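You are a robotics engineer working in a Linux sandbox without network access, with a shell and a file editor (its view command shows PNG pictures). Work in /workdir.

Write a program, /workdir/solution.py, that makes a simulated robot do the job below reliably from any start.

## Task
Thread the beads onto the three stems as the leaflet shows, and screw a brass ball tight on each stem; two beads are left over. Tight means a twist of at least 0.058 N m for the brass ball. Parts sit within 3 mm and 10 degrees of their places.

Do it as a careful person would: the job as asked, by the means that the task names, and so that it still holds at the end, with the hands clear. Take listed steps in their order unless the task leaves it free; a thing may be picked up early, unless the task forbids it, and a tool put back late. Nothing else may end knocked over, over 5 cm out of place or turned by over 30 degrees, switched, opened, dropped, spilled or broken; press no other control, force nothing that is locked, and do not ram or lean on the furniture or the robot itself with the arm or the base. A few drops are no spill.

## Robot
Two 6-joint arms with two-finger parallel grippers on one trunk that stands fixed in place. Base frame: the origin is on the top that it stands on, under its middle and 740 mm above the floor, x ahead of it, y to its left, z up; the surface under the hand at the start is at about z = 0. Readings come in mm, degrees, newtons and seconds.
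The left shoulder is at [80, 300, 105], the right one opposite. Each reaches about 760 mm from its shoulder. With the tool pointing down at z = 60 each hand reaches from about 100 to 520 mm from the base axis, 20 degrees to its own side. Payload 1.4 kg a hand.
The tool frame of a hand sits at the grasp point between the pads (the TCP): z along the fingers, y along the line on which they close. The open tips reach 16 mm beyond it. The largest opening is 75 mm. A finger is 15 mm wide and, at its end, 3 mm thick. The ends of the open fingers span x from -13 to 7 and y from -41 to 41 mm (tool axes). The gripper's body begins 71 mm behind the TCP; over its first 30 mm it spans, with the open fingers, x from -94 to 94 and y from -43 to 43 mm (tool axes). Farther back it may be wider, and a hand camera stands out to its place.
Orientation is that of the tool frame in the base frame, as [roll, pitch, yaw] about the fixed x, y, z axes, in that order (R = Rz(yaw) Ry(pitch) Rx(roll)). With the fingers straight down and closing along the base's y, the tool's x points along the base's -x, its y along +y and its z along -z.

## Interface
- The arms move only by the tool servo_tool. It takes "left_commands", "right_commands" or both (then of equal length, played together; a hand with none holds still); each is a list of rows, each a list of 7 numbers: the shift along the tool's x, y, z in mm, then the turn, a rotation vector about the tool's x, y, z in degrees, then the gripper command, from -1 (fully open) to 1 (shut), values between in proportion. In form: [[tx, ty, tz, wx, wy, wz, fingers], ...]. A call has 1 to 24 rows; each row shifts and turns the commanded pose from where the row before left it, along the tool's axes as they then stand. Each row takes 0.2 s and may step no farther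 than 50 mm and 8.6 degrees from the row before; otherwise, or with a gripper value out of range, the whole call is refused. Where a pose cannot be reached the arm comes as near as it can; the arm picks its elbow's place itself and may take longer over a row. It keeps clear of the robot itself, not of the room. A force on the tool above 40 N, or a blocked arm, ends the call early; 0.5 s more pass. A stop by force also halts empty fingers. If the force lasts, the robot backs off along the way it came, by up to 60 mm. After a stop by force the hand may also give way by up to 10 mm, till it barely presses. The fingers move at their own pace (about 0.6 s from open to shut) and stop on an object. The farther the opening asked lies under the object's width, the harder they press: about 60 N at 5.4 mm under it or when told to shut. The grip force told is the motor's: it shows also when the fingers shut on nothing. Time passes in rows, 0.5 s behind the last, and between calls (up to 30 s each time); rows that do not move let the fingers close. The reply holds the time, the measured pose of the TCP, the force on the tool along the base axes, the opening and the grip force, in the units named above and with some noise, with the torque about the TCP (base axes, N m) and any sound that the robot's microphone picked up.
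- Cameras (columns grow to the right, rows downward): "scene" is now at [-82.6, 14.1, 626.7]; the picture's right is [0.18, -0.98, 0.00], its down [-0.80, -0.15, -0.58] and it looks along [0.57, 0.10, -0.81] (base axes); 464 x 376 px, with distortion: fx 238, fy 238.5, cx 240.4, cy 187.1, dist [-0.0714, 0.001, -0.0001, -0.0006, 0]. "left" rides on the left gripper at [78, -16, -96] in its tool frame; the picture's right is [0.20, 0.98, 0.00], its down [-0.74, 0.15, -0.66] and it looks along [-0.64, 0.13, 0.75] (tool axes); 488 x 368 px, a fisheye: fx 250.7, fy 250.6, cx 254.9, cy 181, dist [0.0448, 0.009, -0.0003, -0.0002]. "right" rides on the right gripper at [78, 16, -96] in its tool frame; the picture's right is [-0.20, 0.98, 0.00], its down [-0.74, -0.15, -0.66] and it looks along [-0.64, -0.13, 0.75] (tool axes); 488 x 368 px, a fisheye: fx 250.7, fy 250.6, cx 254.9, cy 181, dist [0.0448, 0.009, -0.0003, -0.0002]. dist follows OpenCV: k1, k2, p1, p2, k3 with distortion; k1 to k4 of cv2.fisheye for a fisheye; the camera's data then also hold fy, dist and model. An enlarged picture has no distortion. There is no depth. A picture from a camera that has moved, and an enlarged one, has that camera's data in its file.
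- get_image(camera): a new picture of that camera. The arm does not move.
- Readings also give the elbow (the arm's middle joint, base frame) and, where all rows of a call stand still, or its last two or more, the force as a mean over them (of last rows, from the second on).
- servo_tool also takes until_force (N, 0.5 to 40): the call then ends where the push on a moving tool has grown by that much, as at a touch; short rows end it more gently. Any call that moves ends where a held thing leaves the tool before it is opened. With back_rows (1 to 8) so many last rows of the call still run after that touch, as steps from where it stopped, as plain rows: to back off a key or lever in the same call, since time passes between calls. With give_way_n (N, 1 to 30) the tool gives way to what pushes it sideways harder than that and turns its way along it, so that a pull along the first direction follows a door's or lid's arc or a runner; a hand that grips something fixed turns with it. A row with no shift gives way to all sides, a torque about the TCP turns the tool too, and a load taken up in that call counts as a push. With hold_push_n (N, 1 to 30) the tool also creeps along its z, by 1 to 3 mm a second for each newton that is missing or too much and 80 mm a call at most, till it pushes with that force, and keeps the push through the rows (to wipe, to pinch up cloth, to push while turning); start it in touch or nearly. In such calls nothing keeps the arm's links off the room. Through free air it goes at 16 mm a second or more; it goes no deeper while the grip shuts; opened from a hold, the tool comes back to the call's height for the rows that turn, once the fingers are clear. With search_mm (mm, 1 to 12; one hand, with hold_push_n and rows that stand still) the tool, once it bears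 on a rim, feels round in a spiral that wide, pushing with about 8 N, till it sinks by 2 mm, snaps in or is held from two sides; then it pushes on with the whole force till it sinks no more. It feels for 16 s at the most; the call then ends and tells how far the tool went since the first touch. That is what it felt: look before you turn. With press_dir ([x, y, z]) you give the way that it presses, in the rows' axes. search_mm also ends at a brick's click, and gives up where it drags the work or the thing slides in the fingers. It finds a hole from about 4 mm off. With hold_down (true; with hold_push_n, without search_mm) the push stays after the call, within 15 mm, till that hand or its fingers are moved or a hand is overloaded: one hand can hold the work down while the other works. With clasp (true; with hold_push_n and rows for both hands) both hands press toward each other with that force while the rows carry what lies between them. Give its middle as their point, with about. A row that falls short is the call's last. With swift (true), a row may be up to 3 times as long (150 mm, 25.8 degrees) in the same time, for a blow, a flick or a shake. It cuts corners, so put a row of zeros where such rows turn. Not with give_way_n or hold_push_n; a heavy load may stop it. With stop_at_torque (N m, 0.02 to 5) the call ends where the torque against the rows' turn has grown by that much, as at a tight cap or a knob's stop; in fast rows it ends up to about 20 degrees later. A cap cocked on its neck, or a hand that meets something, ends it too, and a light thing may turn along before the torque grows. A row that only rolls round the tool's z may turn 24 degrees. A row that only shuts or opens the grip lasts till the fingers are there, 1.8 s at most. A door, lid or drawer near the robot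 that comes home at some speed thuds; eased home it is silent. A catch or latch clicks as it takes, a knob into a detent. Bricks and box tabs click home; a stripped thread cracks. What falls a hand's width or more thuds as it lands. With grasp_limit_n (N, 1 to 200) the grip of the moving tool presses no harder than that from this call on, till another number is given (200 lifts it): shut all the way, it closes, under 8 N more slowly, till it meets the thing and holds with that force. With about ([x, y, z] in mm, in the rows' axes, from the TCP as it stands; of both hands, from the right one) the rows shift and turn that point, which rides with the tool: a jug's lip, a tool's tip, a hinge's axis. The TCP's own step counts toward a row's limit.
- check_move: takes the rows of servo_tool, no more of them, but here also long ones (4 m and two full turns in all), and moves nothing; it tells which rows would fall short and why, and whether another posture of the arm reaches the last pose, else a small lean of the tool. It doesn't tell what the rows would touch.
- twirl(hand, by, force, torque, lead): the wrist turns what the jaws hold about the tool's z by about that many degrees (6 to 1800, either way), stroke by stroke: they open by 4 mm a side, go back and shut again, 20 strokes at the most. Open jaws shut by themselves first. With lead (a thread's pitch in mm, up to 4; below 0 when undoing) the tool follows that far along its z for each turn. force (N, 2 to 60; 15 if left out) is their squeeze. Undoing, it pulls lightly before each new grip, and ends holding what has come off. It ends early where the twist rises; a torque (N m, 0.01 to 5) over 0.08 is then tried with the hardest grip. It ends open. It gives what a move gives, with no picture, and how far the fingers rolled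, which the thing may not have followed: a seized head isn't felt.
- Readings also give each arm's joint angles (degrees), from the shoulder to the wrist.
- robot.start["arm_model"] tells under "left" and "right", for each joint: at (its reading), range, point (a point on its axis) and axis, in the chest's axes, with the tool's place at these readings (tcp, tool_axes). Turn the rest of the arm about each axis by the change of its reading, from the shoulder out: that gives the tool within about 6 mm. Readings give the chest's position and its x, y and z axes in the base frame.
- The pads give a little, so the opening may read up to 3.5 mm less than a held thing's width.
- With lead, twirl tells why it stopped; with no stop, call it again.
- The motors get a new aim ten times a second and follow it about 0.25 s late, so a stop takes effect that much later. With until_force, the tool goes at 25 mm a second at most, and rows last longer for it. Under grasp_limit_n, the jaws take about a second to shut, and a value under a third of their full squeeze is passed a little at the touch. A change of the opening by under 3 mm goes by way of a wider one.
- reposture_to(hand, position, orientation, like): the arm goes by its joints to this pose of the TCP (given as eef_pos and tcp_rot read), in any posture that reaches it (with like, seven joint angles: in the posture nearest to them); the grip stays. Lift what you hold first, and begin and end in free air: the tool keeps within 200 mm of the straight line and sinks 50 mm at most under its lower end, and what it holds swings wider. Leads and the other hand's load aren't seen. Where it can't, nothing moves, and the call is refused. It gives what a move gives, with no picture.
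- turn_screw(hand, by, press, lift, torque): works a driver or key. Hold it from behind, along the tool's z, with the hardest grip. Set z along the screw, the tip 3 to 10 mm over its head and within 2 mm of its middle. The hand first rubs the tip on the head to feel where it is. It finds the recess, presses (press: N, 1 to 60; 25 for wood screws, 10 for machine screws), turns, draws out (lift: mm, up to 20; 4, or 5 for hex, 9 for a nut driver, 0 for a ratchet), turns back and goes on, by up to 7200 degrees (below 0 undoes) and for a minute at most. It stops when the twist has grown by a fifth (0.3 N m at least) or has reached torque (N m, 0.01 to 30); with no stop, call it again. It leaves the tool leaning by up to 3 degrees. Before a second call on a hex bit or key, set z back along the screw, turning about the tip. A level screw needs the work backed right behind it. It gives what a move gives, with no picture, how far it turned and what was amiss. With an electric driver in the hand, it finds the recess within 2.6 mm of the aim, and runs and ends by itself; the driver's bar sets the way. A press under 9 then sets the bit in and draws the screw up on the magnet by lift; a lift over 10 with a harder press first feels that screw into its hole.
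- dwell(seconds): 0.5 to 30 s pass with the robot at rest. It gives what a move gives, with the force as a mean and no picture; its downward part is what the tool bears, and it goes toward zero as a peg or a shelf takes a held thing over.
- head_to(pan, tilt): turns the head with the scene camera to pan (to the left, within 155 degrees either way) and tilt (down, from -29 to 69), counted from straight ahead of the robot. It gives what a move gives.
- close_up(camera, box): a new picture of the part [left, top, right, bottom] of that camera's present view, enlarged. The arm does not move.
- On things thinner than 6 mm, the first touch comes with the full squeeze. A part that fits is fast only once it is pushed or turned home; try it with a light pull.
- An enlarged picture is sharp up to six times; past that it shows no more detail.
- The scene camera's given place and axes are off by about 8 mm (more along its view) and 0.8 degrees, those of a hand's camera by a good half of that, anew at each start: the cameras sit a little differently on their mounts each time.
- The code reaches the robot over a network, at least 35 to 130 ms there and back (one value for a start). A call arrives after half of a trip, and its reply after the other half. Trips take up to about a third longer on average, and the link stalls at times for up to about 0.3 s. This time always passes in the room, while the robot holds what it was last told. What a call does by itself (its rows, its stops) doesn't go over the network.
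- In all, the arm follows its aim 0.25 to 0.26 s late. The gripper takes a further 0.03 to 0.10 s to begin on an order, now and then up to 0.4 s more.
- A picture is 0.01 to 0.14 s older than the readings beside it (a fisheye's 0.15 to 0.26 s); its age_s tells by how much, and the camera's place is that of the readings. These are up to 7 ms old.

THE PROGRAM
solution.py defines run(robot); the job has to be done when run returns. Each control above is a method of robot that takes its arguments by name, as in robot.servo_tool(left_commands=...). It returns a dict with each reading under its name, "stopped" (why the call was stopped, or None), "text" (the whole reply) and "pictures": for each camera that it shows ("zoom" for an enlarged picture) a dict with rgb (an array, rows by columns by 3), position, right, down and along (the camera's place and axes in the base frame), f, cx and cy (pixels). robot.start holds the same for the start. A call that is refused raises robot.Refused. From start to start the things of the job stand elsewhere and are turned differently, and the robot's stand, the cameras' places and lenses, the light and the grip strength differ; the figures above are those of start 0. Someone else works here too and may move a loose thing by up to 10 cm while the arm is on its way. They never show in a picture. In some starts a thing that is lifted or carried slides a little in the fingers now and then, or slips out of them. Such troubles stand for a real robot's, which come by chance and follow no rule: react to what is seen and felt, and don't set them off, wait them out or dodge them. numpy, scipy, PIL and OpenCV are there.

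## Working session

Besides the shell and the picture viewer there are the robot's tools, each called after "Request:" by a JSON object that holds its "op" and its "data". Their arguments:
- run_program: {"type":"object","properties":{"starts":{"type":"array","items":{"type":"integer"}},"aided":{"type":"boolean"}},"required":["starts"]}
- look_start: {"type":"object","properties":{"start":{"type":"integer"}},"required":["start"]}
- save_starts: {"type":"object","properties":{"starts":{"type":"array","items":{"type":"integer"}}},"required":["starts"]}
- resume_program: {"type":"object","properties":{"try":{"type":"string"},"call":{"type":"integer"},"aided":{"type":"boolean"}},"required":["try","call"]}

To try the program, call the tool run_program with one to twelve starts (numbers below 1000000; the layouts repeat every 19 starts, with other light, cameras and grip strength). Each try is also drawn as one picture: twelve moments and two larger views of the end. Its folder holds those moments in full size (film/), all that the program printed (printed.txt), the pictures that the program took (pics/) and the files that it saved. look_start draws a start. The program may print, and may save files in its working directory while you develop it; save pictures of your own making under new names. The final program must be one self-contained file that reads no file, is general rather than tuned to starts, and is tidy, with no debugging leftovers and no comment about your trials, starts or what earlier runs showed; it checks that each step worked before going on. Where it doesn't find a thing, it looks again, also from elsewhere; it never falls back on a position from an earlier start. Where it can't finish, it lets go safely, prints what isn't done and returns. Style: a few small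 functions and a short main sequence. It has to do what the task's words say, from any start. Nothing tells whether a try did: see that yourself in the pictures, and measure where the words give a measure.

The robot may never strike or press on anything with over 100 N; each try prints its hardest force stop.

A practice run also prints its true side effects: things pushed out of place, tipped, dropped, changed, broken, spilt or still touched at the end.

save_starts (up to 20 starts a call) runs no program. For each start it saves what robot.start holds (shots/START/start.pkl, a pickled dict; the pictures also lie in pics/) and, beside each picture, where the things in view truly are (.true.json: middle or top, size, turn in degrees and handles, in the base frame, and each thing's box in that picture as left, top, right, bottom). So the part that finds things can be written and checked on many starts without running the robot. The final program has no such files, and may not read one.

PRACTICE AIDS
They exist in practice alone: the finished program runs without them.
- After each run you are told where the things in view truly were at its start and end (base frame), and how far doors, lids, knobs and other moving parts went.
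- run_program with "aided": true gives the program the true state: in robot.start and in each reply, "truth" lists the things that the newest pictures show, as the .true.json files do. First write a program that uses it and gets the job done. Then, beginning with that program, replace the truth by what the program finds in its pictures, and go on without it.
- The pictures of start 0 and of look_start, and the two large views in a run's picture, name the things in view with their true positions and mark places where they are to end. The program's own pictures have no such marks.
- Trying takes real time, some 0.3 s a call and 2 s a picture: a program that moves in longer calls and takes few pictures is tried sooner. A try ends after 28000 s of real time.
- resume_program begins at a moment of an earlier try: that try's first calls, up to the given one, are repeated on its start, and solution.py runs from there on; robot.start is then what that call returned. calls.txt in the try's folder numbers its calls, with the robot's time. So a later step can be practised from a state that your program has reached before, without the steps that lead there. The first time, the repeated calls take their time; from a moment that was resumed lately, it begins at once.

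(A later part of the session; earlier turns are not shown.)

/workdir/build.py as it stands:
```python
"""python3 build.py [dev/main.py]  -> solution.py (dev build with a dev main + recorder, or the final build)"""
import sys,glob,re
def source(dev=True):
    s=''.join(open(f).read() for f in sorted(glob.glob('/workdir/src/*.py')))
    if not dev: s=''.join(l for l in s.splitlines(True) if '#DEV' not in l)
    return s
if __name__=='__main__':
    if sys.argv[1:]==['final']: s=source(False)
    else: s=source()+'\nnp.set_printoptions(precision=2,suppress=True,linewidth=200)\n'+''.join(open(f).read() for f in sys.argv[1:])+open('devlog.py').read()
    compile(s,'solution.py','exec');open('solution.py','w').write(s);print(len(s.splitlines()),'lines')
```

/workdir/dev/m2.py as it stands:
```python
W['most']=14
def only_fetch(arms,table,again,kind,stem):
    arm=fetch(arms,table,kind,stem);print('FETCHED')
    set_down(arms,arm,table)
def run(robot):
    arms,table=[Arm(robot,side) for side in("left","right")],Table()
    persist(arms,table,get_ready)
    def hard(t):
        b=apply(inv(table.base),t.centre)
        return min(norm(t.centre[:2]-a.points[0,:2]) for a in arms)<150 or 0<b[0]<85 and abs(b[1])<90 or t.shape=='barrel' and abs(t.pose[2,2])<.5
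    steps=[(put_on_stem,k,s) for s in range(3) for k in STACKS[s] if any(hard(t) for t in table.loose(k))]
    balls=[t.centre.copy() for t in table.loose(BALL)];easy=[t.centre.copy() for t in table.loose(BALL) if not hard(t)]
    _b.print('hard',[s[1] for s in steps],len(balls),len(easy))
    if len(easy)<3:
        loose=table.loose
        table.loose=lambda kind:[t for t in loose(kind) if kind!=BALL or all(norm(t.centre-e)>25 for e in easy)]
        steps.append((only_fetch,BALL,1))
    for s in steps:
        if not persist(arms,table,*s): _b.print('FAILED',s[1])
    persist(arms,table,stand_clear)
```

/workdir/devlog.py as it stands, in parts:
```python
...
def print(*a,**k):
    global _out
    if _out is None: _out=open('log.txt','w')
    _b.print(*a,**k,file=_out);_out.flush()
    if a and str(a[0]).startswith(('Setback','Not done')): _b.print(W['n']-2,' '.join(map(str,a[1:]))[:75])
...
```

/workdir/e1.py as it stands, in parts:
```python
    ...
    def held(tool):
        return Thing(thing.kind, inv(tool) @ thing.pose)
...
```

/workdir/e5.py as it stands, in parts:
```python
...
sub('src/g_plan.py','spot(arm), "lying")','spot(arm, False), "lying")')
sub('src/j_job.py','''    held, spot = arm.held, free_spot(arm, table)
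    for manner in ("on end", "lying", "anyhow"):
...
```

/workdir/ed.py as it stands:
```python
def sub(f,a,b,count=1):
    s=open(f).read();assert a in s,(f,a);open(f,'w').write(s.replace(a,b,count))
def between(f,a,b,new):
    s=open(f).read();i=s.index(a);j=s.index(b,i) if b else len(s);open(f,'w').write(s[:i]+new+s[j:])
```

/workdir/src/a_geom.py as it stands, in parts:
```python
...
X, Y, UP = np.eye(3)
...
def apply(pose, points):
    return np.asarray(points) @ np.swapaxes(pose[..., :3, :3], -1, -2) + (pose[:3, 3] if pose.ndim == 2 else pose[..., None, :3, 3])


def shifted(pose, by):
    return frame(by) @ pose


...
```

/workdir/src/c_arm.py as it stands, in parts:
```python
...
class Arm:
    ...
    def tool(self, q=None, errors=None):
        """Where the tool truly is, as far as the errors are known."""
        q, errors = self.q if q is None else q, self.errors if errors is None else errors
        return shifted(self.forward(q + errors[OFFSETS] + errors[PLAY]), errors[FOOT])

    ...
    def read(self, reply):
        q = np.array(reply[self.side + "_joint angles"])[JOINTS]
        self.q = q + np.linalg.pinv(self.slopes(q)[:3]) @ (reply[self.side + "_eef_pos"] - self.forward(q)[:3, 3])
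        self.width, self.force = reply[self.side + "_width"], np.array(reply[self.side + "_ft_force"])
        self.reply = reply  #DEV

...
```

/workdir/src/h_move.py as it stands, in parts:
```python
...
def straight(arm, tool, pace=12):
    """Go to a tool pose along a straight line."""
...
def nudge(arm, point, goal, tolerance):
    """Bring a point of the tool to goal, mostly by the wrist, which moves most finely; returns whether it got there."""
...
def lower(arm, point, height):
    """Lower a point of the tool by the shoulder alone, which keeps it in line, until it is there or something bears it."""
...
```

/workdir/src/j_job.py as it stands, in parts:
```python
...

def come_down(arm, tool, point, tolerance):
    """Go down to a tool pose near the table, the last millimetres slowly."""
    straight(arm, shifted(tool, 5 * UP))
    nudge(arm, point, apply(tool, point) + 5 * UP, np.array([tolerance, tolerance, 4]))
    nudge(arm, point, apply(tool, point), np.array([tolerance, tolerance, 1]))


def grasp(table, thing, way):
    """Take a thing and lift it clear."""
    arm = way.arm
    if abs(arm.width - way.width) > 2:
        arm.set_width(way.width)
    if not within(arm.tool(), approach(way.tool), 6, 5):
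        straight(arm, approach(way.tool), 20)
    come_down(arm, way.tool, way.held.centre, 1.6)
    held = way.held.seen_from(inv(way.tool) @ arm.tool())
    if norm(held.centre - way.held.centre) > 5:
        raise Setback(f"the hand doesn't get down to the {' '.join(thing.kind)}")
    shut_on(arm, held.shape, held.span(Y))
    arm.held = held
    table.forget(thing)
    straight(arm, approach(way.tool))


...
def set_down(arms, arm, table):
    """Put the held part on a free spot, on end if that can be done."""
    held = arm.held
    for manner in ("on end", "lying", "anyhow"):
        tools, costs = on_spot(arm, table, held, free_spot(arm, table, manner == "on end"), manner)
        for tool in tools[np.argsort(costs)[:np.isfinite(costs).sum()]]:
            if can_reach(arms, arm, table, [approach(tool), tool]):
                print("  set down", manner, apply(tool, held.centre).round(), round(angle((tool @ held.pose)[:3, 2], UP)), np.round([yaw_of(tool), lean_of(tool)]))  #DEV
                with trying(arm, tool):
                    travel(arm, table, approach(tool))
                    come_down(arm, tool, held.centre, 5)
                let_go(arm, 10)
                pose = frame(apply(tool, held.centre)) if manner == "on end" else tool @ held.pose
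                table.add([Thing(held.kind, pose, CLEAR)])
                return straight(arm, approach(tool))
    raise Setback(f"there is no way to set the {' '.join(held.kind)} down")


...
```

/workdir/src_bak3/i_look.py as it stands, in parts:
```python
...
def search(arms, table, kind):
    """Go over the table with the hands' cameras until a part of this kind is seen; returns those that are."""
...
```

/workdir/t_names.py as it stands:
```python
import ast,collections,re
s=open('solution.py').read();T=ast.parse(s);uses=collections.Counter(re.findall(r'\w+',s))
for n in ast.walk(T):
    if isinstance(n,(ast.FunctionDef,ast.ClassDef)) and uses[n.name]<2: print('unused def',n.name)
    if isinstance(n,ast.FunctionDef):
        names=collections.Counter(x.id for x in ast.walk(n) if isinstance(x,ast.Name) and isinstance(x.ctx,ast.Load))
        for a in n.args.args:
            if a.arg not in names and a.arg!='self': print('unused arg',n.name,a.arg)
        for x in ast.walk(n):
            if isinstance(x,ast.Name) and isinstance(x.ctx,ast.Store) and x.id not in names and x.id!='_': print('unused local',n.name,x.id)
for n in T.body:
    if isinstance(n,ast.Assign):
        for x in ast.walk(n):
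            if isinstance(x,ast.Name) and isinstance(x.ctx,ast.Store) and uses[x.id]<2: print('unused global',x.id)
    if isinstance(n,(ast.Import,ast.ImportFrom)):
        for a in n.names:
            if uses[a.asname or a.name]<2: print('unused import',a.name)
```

View /workdir/v/a.png

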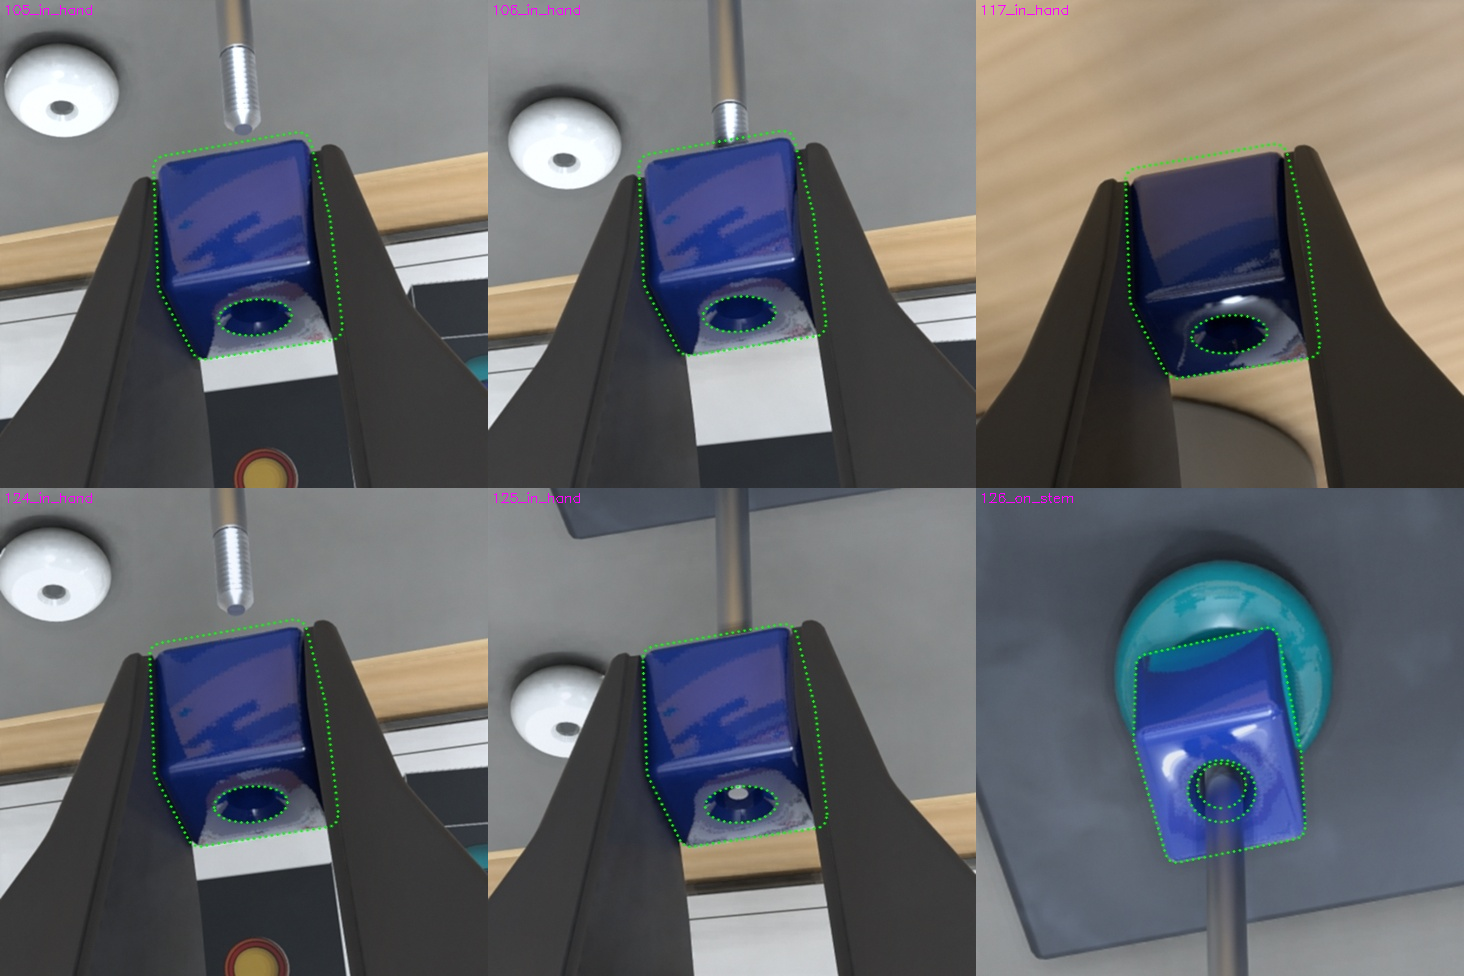

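```bash
cd /workdir && export OMP_NUM_THREADS=1 OPENBLAS_NUM_THREADS=1 && python3 - <<'E'
import glob,re,numpy as np,collections
rows=collections.defaultdict(list)
for f in sorted(glob.glob('runs/0[234]*/log.txt')):
    L=open(f).read().splitlines();per=collections.defaultdict(list);sc=collections.defaultdict(list)
    for a,b in zip(L,L[1:]):
        m=re.search(r"TRUE hand \('(\w+)', '([\w-]+)'\) depth (\S+)",a);n=re.search(r'in hand (\d+)',b)
        if m and n: per[m[1]+' '+m[2]].append(float(m[3]));sc[m[1]+' '+m[2]].append(int(n[1]))
    if 'blue cube' in per and len(per)>8:
        oth=np.median([v for k in per if 'cube' not in k for v in per[k]])
        print(f[5:17],'others',round(oth,1),{k:(round(np.median(per[k])-oth,1),int(np.median(sc[k])),len(per[k])) for k in per if 'cube' in k})
E
cat src/e_things.py | sed -n 1,215p
```

```text
020_start1/l others -1.8 {'white cube': (np.float64(0.6), 41, 5), 'blue cube': (np.float64(7.4), 48, 7)}
024_start0/l others 0.2 {'white cube': (np.float64(0.7), 39, 3), 'blue cube': (np.float64(-0.3), 42, 3)}
024_start11/ others 0.6 {'white cube': (np.float64(0.2), 51, 3), 'blue cube': (np.float64(-0.4), 58, 3)}
025_start58/ others 0.6 {'white cube': (np.float64(-0.1), 40, 4), 'blue cube': (np.float64(-0.5), 43, 7)}
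025_start59/ others -0.3 {'white cube': (np.float64(-1.0), 39, 23), 'blue cube': (np.float64(-1.3), 56, 3)}
025_start60/ others 0.2 {'white cube': (np.float64(0.2), 46, 7), 'blue cube': (np.float64(2.3), 42, 8)}
025_start64/ others 0.3 {'white cube': (np.float64(-1.6), 40, 16), 'blue cube': (np.float64(0.0), 42, 3)}
025_start73/ others -0.2 {'white cube': (np.float64(-0.4), 38, 4), 'blue cube': (np.float64(1.1), 47, 3)}
027_start78/ others 0.2 {'white cube': (np.float64(-0.4), 44, 4), 'blue cube': (np.float64(-0.7), 71, 4)}
027_start80/ others 0.0 {'white cube': (np.float64(-0.8), 50, 3), 'blue cube': (np.float64(0.3), 58, 5)}
027_start82/ others -0.2 {'white cube': (np.float64(-0.2), 49, 3), 'blue cube': (np.float64(-0.7), 57, 3)}
027_start83/ others 0.4 {'white cube': (np.float64(-0.6), 50, 3), 'blue cube': (np.float64(-0.1), 52, 5)}
027_start85/ others 0.2 {'white cube': (np.float64(0.0), 58, 4), 'blue cube': (np.float64(0.2), 65, 3)}
027_start88/ others 0.6 {'white cube': (np.float64(0.3), 53, 3), 'blue cube': (np.float64(0.5), 61, 3)}
027_start89/ others 0.5 {'white cube': (np.float64(-0.2), 53, 3), 'blue cube': (np.float64(-0.7), 64, 3)}
027_start91/ others 0.2 {'white cube': (np.float64(0.0), 48, 3), 'blue cube': (np.float64(-0.2), 57, 3)}
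027_start94/ others 0.3 {'white cube': (np.float64(0.2), 49, 3), 'blue cube': (np.float64(-0.1), 51, 3)}
028_start101 others -0.1 {'white cube': (np.float64(0.0), 50, 3), 'blue cube': (np.float64(0.4), 57, 7)}
028_start103 others 0.2 {'white cube': (np.float64(0.2), 55, 3), 'blue cube': (np.float64(0.0), 65, 3)}
028_start106 others 0.6 {'white cube': (np.float64(0.5), 55, 3), 'blue cube': (np.float64(-0.2), 66, 3)}
028_start109 others 0.5 {'white cube': (np.float64(0.8), 53, 3), 'blue cube': (np.float64(0.1), 63, 3)}
028_start111 others 0.4 {'white cube': (np.float64(-0.2), 48, 3), 'blue cube': (np.float64(-0.5), 67, 3)}
028_start112 others -0.2 {'white cube': (np.float64(0.4), 45, 3), 'blue cube': (np.float64(0.9), 64, 3)}
028_start95/ others 0.1 {'white cube': (np.float64(0.6), 52, 3), 'blue cube': (np.float64(-0.4), 60, 3)}
028_start96/ others 0.4 {'white cube': (np.float64(0.0), 46, 4), 'blue cube': (np.float64(-1.2), 59, 3)}
028_start97/ others 0.1 {'white cube': (np.float64(0.1), 43, 4), 'blue cube': (np.float64(-0.8), 66, 3)}
028_start98/ others 0.6 {'white cube': (np.float64(0.3), 42, 3), 'blue cube': (np.float64(0.2), 59, 3)}
031_start191 others 0.5 {'white cube': (np.float64(-0.8), 44, 4), 'blue cube': (np.float64(-0.4), 60, 3)}
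031_start193 others 0.0 {'white cube': (np.float64(-0.4), 52, 3), 'blue cube': (np.float64(-0.5), 61, 3)}
031_start195 others -0.2 {'white cube': (np.float64(0.1), 38, 4), 'blue cube': (np.float64(0.2), 62, 3)}
031_start196 others -0.1 {'white cube': (np.float64(0.3), 42, 3), 'blue cube': (np.float64(-0.7), 61, 3)}
031_start200 others -0.1 {'white cube': (np.float64(0.9), 48, 3), 'blue cube': (np.float64(0.6), 66, 3)}
031_start201 others 0.0 {'white cube': (np.float64(0.4), 52, 3), 'blue cube': (np.float64(0.5), 63, 3)}
031_start202 others 0.4 {'white cube': (np.float64(0.4), 48, 3), 'blue cube': (np.float64(-0.6), 58, 3)}
031_start203 others -0.4 {'white cube': (np.float64(-0.1), 48, 3), 'blue cube': (np.float64(-0.2), 59, 3)}
031_start204 others 0.6 {'white cube': (np.float64(0.6), 45, 3), 'blue cube': (np.float64(1.8), 56, 5)}
031_start205 others 0.0 {'white cube': (np.float64(-0.3), 43, 3), 'blue cube': (np.float64(-0.6), 57, 3)}
031_start207 others -0.3 {'white cube': (np.float64(0.8), 55, 3), 'blue cube': (np.float64(0.8), 68, 3)}
031_start208 others -0.5 {'white cube': (np.float64(0.2), 46, 3), 'blue cube': (np.float64(1.2), 36, 11)}
032_start209 others 0.0 {'white cube': (np.float64(0.8), 49, 3), 'blue cube': (np.float64(-0.4), 50, 3)}
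032_start210 others 0.4 {'white cube': (np.float64(0.0), 45, 5), 'blue cube': (np.float64(-0.9), 57, 3)}
032_start211 others -0.2 {'white cube': (np.float64(0.6), 40, 4), 'blue cube': (np.float64(-0.4), 59, 3)}
032_start213 others 0.2 {'white cube': (np.float64(-0.1), 50, 3), 'blue cube': (np.float64(-0.2), 49, 3)}
032_start216 others 0.2 {'white cube': (np.float64(-0.7), 44, 3), 'blue cube': (np.float64(0.5), 52, 3)}
032_start217 others 0.2 {'white cube': (np.float64(-0.3), 40, 3), 'blue cube': (np.float64(0.9), 69, 3)}
032_start218 others 0.1 {'white cube': (np.float64(1.3), 50, 3), 'blue cube': (np.float64(0.1), 66, 3)}
032_start221 others 0.3 {'white cube': (np.float64(0.6), 46, 4), 'blue cube': (np.float64(-0.2), 66, 3)}
032_start224 others 0.4 {'white cube': (np.float64(-0.8), 50, 3), 'blue cube': (np.float64(-0.8), 57, 3)}
032_start225 others -0.2 {'white cube': (np.float64(-0.3), 52, 3), 'blue cube': (np.float64(0.6), 69, 3)}
032_start226 others -0.2 {'white cube': (np.float64(0.2), 44, 3), 'blue cube': (np.float64(-0.1), 67, 3)}
040_start315 others 0.6 {'white cube': (np.float64(-0.3), 50, 3), 'blue cube': (np.float64(-0.6), 64, 3)}
040_start316 others 0.8 {'white cube': (np.float64(-0.3), 54, 3), 'blue cube': (np.float64(0.7), 62, 3)}
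040_start318 others 1.1 {'white cube': (np.float64(0.1), 50, 3), 'blue cube': (np.float64(3.0), 39, 12)}


# ---------------------------------------------------------------- beads and balls

def bulge(radius, height, face, n=11):
    """Profile of a bead whose side is an ellipse's arc that ends in two flat faces of radius face."""
    reach = np.degrees(np.arccos(face / radius))
    return arc(radius, height / 2 / np.sin(np.radians(reach)), -reach, reach, n)


FACES = {"disc": 8.9, "round": 5.75, "barrel": 6.2, "double-cone": 5.5}  # radii of the flat ends
SOLIDS = {  # convex solids about the point to grip, z along the hole
    "disc": [lathe(bulge(12.3, 10.9, FACES["disc"]))],
    "round": [lathe(bulge(10.3, 17.4, FACES["round"], 15))],
    "barrel": [lathe(bulge(7.95, 24.9, FACES["barrel"], 7))],
    "double-cone": [lathe([(FACES["double-cone"], -9.4), (10.9, -2.6), (10.9, 2.6), (FACES["double-cone"], 9.4)])],
    "cube": [rounded(grid(*[(-6.7, 6.7)] * 3), 1.2)],
    "ball": [lathe(arc(8.9, 8.9, n=19)), lathe([(6.8, -15.9), (6.8, -8.8)])],
}
POINTS = {shape: np.vstack(solids) for shape, solids in SOLIDS.items()}
BOTTOM, TOP = ({shape: side * (side * points[:, 2]).max() for shape, points in POINTS.items()} for side in (-1, 1))
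WIDTHS = {shape: 2 * points[:, 0].max() for shape, points in POINTS.items()}
THREADED = {"disc": 12, "round": 14, "barrel": 16, "double-cone": 14, "cube": 14, "ball": 4}  # mm of stem inside a part when it is let go
BALL = ("brass", "ball")
STACKS = [  # the leaflet's beads for the left, middle and right stem, from the bottom up
    [("orange", "disc"), ("teal", "round"), ("yellow", "barrel"), ("white", "round"), ("red", "double-cone")],
    [("blue", "barrel"), ("white", "cube"), ("red", "round"), ("teal", "barrel"), ("yellow", "double-cone")],
    [("teal", "disc"), ("blue", "cube"), ("yellow", "round"), ("white", "disc"), ("orange", "round")],
]
KIT = sum(STACKS, []) + [BALL] * 3 + [("teal", "double-cone"), ("red", "barrel")]


def rings(shape):
    """The circles on a part's ends, each with the least cosine at which its end must face the eye for it to show."""
    top = -BOTTOM[shape]
    if shape == "ball":
        return [(lathe([(radius, -top)]), 0.2) for radius in (6.8, 2)]
    circles = ([(FACES[shape], top, 0.12)] if shape in FACES else []) + [(3.6, top, 0.15), (2.6, top - 1, 0.55)]
    return [(lathe([(radius, side * height)]), least) for side in (-1, 1) for radius, height, least in circles]


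RINGS = {shape: rings(shape) for shape in SOLIDS}


def may_look(kind, colour):
    """Whether a part may show this colour; brass mirrors yellow or orange."""
    return kind[0] == colour or kind == BALL and colour in ("yellow", "orange")


class Thing:
    def __init__(self, kind, pose, score=0):
        self.kind, self.shape, self.pose, self.score = kind, kind[1], pose, score

    @property
    def centre(self):
        return self.pose[:3, 3]

    def seen_from(self, pose):
        return Thing(self.kind, inv(pose) @ self.pose)

    def extent(self, way):
        return (POINTS[self.shape] @ self.pose[:3, :3].T @ way).max()

    def girth(self):
        """Its radius as seen from above."""
        return norm(POINTS[self.shape] @ self.pose[:2, :3].T, axis=1).max()

    def span(self, way):
        """The opening at which fingers that close this way hold it."""
        return TOP[self.shape] - BOTTOM[self.shape] if abs(self.pose[:3, 2] @ way) > 0.9 else WIDTHS[self.shape]

    def settle(self, levels):
        """Rest it on the nearest of these levels, and straighten it if it was seen nearly on end or on its side."""
        up = self.pose[2, :3]
        leanings = np.abs(up) if self.shape == "cube" else np.r_[norm(up[:2]), norm(up[:2]), abs(up[2]) + (self.shape == "ball")]
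        self.pose = self.pose @ frame(rotation=swing(up * (leanings > 0.2), up))
        self.pose = shifted(self.pose, min(np.array(levels) + self.extent(-UP) - self.centre[2], key=abs) * UP)


def resting_turns(shape):
    """Orientations in which a thing may lie: the upright one first, and any first part of the rest evenly spread."""
    if shape == "cube":
        return np.array([turn(yaw * UP) @ turn(90 * side) for side in (0 * X, X, Y) for yaw in range(0, 90, 6)])
    height, around = (np.arange(400 if shape == "ball" else 900)[:, None] * [0.7548777, 0.5698403] % 1).T
    tilts = np.degrees(np.arccos(1 - height))
    if shape == "ball":  # on its collar, on its side, or with the collar raised
        tilts = np.maximum(np.degrees(np.arccos(0.5 - 1.5 * height)), 83) * (height > 0)
    return turn(np.outer(360 * around, UP)) @ turn(np.outer(tilts, Y))


RESTING = {shape: resting_turns(shape) for shape in SOLIDS}


def in_line(eye, place, height):
    """The point at a height that is in line with a place as seen from eye."""
    return eye + (place - eye) * (height - eye[2]) / (place - eye)[..., 2:]


def resting_poses(shape, eye, place, level):
    """Poses in which a thing may rest on a level, in line with a place as seen from eye."""
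    return frame(in_line(eye, place, level - (POINTS[shape] @ RESTING[shape][:, 2].T).min(0)[:, None]), RESTING[shape])


def colour_masks(picture, scale):
    """For each colour, the pixels that show it; scale is in pixels a mm."""
    red, green, blue = np.moveaxis(log_colours(picture, max(0.7, 0.2 * scale)), -1, 0)
    u, v = red - green, blue - green
    around = cv2.medianBlur(np.ascontiguousarray(picture["rgb"][..., 2]), min(int(55 * scale), 254) | 1)
    warm = u > 0.42 - 0.1 * np.minimum(v + 0.5, 0)
    return {"blue": v > 0.28, "teal": (u < -0.2) & (v <= 0.28), "red": warm & (v > -0.45 * u), "orange": warm & (v <= -0.45 * u),
            "yellow": ~warm & (v < -0.6), "white": (blue > np.log(around + 12.0) + 0.2) & (np.hypot(u, v + 0.05) < 0.27)}


def patches(mask, scale):
    """Middles of the bead-sized patches in a mask; holes and highlights are filled, but a mere fringe is no patch."""
    filled = cv2.morphologyEx(np.uint8(mask), cv2.MORPH_CLOSE, np.ones((int(1.5 * scale) | 1,) * 2))
    cv2.drawContours(filled, cv2.findContours(filled, cv2.RETR_EXTERNAL, cv2.CHAIN_APPROX_NONE)[0], -1, 1, -1)
    depth = cv2.distanceTransform(np.pad(filled, 1), cv2.DIST_L2, 5)[1:-1, 1:-1]
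    while depth.max() > 4 * scale:
        middle, radius = np.array(np.unravel_index(depth.argmax(), depth.shape)[::-1]), depth.max()
        cv2.circle(depth, middle, int(radius + 9 * scale), 0, -1)
        if mask[cv2.circle(np.zeros_like(filled), middle, int(0.8 * radius), 1, -1) > 0].mean() > 0.3:
            yield middle


def ray(picture, pixels):
    """Directions, in the camera's frame and of unit depth, of an enlarged picture's pixels."""
    pixels = np.asarray(pixels, float)
    return np.concatenate([(pixels - [picture["cx"], picture["cy"]]) / picture["f"], np.ones_like(pixels[..., :1])], -1)


def on_plane(picture, camera, pixels, height):
    return in_line(camera[:3, 3], apply(camera, ray(picture, pixels)), height)


def features(shape, pose):
    """The outlines that a thing shows in this pose in the camera's frame, its silhouette first."""
    eye = inv(pose)[:3, 3]
    return SOLIDS[shape] + [ring for ring, least in RINGS[shape] if unit(eye - ring[0] * UP)[2] * np.sign(ring[0, 2]) > least]


def masks_for(picture, shape, pose, hidden, count):
    """What hides each outline; of the ball's sphere and collar, the nearer one also hides the other."""
    masks, far = [hidden] * count, int(count == 2)
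    if shape == "ball":
        masks[far] = hidden | cover(picture, [apply(pose, SOLIDS[shape][1 - far])])
    return masks


def edge_maps(picture, blur):
    """For each of twelve directions, how well each pixel fits an edge across it: below 0 where there is none."""
    slopes = np.stack(np.gradient(log_colours(picture, blur), axis=(1, 0)), -1)
    strength = np.moveaxis(norm(slopes @ np.float32(arc(1, 1, 0, 165, 12).T), axis=2), -1, 0) * blur
    shading = np.array([cv2.GaussianBlur(s, (0, 0), 3 * blur) for s in strength])
    strength = np.maximum(strength - np.maximum(np.roll(strength, 6, axis=0), shading), 0)
    return 1.25 * strength / (strength + 0.025) - 0.35


def edge_samples(picture, hidden, shape, pose):
    """Directions, rows and columns in the edge maps along a thing's outlines; a line that two outlines share counts once."""
    scale, outlines, kept = picture["f"] / pose[2, 3], features(shape, pose), np.empty((0, 4))
    for points, mask in zip(outlines, masks_for(picture, shape, pose, hidden, len(outlines))):
        line = np.hstack(outline(picture, points, pose, mask, scale / (1 + (np.ptp(points, axis=0).max() < 8)))[1:])
        kept = np.vstack([kept, line[(cdist(line[:, :2], kept[:, :2]) > 0.6 * scale).all(1)]])
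    columns, rows = np.round(kept[:, :2]).astype(int).T
    return np.round(np.degrees(np.arctan2(kept[:, 3], kept[:, 2])) / 15).astype(int) % 12, rows, columns


def slide(picture, windows, hidden, shape, pose, spread):
    """Slide a thing's outlines over the edge maps as the spread of its place allows; returns the best score and pose."""
    slopes = picture["f"] / pose[2, 3] * np.c_[np.eye(2), -pose[:2, 3] / pose[2, 3]]
    steps = 2 * (np.indices(windows.shape[-2:]).reshape(2, -1)[::-1] - windows.shape[-1] // 2)
    pulls = inv(slopes @ spread[:3, :3] @ slopes.T) @ steps
    scores = windows[edge_samples(picture, hidden, shape, pose)].sum(0).ravel() - (steps * pulls).sum(0) / 2
    return scores.max(), shifted(pose, spread[:3, :3] @ slopes.T @ pulls[:, scores.argmax()])


def refine(picture, hidden, shape, pose, spread):
    """Fit a thing's pose in the camera's frame to the picture's edges, which glossy rims shift alike over long stretches."""
    solids = [(points, differs) for points in features(shape, pose)]

    def place(state, masks):
        now = frame(pose[:3, 3] + state[:3], turn(state[3:]) @ pose[:3, :3])
        return ([now] * len(solids), masks_for(picture, shape, now, hidden, len(solids))) if masks else [now] * len(solids)
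    return place(track(picture, solids, place, np.zeros(6), spread / 50, (4, 3, 2), 4)[0], False)[0]


def recognise(picture, camera, hidden, guesses, sigmas, faith, enough):
    """What the thing in a picture may be, likeliest first, each with a score of about the mm of outline found.

    guesses holds for each kind the poses that it may roughly have; all are tried only if the first ones don't score enough.
    The very first has the expected tilt, which adds faith to the score.
    sigmas tells how far the thing may lie from the best of them, in mm along and in degrees about each axis.
    """
    axes = np.kron(np.eye(2), camera[:3, :3].T)
    spread = axes * np.square(sigmas) @ axes.T
    scale = picture["f"] / (inv(camera) @ next(iter(guesses.values()))[0])[2, 3]
    reach, maps = 2 * int(3.5 * scale), edge_maps(picture, max(0.7, 0.2 * scale))
    windows = np.pad(maps, [(0, 0), (reach, reach), (reach, reach)])
    windows = np.lib.stride_tricks.sliding_window_view(windows, (2 * reach + 1,) * 2, axis=(1, 2))[..., ::2, ::2]

    def best_fit(kind, poses):
        shape = kind[1]
        tried = [slide(picture, windows, hidden, shape, pose, spread) for pose in poses]
        starts = [(tried[0][1], 0.003), (tried[0][1], 1)] + [(pose, 1) for _, pose in sorted(tried[1:], key=lambda t: -t[0])[:5]]
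        starts = [(slide(picture, windows, hidden, shape, pose, spread)[1], ease) for pose, ease in starts]
        fits = np.array([refine(picture, hidden, shape, pose, spread * np.repeat([1, ease], 3)) for pose, ease in starts])
        scores = [maps[edge_samples(picture, hidden, shape, pose)].sum() for pose in fits]
        scores += faith * np.exp(-100 * (1 - (fits[:, :3, 2] @ poses[0, :3, 2]) ** 2))
        return Thing(kind, camera @ fits[scores.argmax()], scores.max())
    for count in (150, None):
        things = sorted((best_fit(kind, inv(camera) @ poses[:count]) for kind, poses in guesses.items()), key=lambda thing: -thing.score)
        if things[0].score >= enough:
            break
    return things
```

```bash
cd /workdir && export OMP_NUM_THREADS=1 OPENBLAS_NUM_THREADS=1 && python3 - <<'E'
from ed import *
f='src/j_job.py'
sub(f,'''def come_down(arm, tool, point, tolerance):
    """Go down to a tool pose near the table, the last millimetres slowly."""
    straight(arm, shifted(tool, 5 * UP))
    nudge(arm, point, apply(tool, point) + 5 * UP, np.array([tolerance, tolerance, 4]))
    nudge(arm, point, apply(tool, point), np.array([tolerance, tolerance, 1]))
''','''def come_down(arm, tool, point):
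    """Go down to a tool pose near the table, the last millimetres slowly."""
    straight(arm, shifted(tool, 5 * UP))
    nudge(arm, point, apply(tool, point) + 5 * UP, np.array([1.6, 1.6, 4]))
    nudge(arm, point, apply(tool, point), np.array([1.6, 1.6, 1]))
''')
sub(f,'come_down(arm, way.tool, way.held.centre, 1.6)','come_down(arm, way.tool, way.held.centre)')
sub(f,'''                    come_down(arm, tool, held.centre, 5)
''','''                    straight(arm, shifted(tool, 5 * UP))
                    lower(arm, held.centre, apply(tool, held.centre)[2])
                print("   set at", apply(arm.tool(), held.centre) - apply(tool, held.centre), arm.force)  #DEV
''')
E
grep -c "set down" runs/03[129]*/log.txt runs/040*/log.txt | sed 's/runs.//;s/.log.txt//' | tr '\n' ' '; echo; grep -h "set down" runs/039*/log.txt runs/040*/log.txt; cat dev/state.py | head -30
```

```text
031_start191:1 031_start193:3 031_start195:4 031_start196:1 031_start200:0 031_start201:3 031_start202:2 031_start203:0 031_start204:7 031_start205:3 031_start207:1 031_start208:4 032_start209:0 032_start210:1 032_start211:2 032_start213:1 032_start215:0 032_start216:0 032_start217:2 032_start218:0 032_start221:3 032_start224:2 032_start225:0 032_start226:0 039_start326:1 039_start328:2 039_start331:0 039_start333:1 039_start334:4 039_start335:1 039_start336:1 039_start337:3 039_start338:2 039_start339:2 039_start340:1 039_start341:1 040_start315:3 040_start316:2 040_start318:4 
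  set down on end [310. 390.  10.] 0 [80.  2.]
  set down on end [310. 390.  10.] 0 [120. -14.]
  set down on end [ 310. -390.   13.] 0 [-130.  -26.]
  set down on end [310. 390.  10.] 0 [120. -12.]
  set down lying [145. -15.   9.] 93 [70. 30.]
  set down on end [ 130. -105.   15.] 161 [-160.  -32.]
  set down on end [ 130. -105.   17.] 0 [-30.  -6.]
  set down on end [ 130. -105.   17.] 0 [20. 25.]
  set down on end [ 310. -390.   18.] 8 [10. 26.]
  set down on end [310. 390.  10.] 0 [120. -12.]
  set down on end [ 130. -120.   12.] 18 [10. 25.]
  set down lying [160. -15.   9.] 91 [160.   5.]
  set down on end [ 130. -120.   15.] 161 [-50. -33.]
  set down on end [310. 390.   6.] 0 [110.   0.]
  set down on end [310. 390.  10.] 0 [30. 11.]
  set down on end [310. 390.  10.] 0 [40.  7.]
  set down on end [310. 390.  18.] 8 [50. 29.]
  set down on end [310. 390.  17.] 0 [50. 34.]
  set down on end [310. 390.  10.] 0 [130. -25.]
  set down lying [145. -15.   9.] 94 [70. 30.]
  set down on end [ 130. -105.   15.] 161 [-60. -33.]
  set down on end [ 130. -105.   17.] 0 [-40. -15.]
  set down on end [130. 120.  10.] 0 [-10.  25.]
  set down on end [145. 105.  18.] 17 [ 47. -38.]
  set down lying [160. -15.   9.] 91 [160.   5.]
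  set down on end [ 130. -105.   15.] 19 [-50. -29.]
  set down on end [ 130. -105.   11.] 165 [70.  8.]
  set down on end [130. 105.  10.] 0 [-20.  20.]
import pickle,base64
W={'n':0}
def dump_state(arms,table,tag,**extra):
    d=dict(n=REC.n,arms=[{**{k:getattr(a,k) for k in ('errors','spread','aim','grip','q','width')},'held':a.held and (a.held.kind,a.held.pose)} for a in arms],
        table={k:getattr(table,k) for k in ('base','board','leaflet','eye')},stacks=[[(t.kind,t.pose) for t in s] for s in table.stacks],
        sightings=[[(t.kind,t.pose,t.score) for t in s] for s in table.sightings],base0=table.board,**extra)
    import os;os.makedirs('states',exist_ok=True);pickle.dump(d,open(f'states/{tag}.pkl','wb'))
def STEP(arms,table,step,what,again):
    W['table']=table;W['n']+=not again;tag=f"{W['n']-2}_{again}"
    print('STEP',tag,step.__name__,what,'t',max(a.reply['time'] for a in arms),'call',REC.n,_t.strftime('%H:%M:%S'));dump_state(arms,table,tag)
    W['fails']=W.get('fails',0)+bool(again)
    if W['fails']>W.get('most',99): raise RuntimeError('too many setbacks')
def true_place(kind,near):
    B0=W['table'].board;b=B0[:3,3];B=np.array([min((315,265),key=lambda x:abs(x-b[0])),min((55,5,-45,-95,-145),key=lambda y:abs(y-b[1])),0.])
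    T=[(apply(B0,np.array(t['centre'])-B+3.5*UP*(kind==BALL)),t) for t in REC.truth if t['name'].startswith(' '.join(kind))]
    T=[t for t in T if norm(t[0]-near)<25]
    return T[0] if T else (None,None)
def CHECK(arm,thing,what,prior):
    F=arm.tool() if what=='hand' else np.eye(4);at=apply(F,thing.centre);t,full=true_place(thing.kind,at);way=unit(at-arm.camera()[:3,3]);tb=W['table']
    pickle.dump(dict(what=what,n=REC.n,side=arm.side,kind=thing.kind,pose=thing.pose,score=thing.score,truth=t,full=full,q=arm.q,tool=arm.tool(),errors=arm.errors,width=arm.width,prior=(prior.kind,prior.pose),shown=len(SHOWN),stacks=[[(x.kind,x.pose) for x in s] for s in tb.stacks],base=tb.base,board=tb.board),open('looks.pkl','ab'))
    if t is None: return
    d=(t-at)@way;print('   TRUE',what,thing.kind,'depth',round(d,1),'across',t-at-d*way,'tilt',full['tilt'],round(angle((F@thing.pose)[:3,2],UP)))
```

```bash
cd /workdir && export OMP_NUM_THREADS=1 OPENBLAS_NUM_THREADS=1 && python3 build.py dev/state.py dev/m2.py && python3 t_names.py
```

```text
1762 lines
unused arg tighten again
unused arg stand_clear again
unused arg only_fetch again
unused def __getattr__
unused import base64
```

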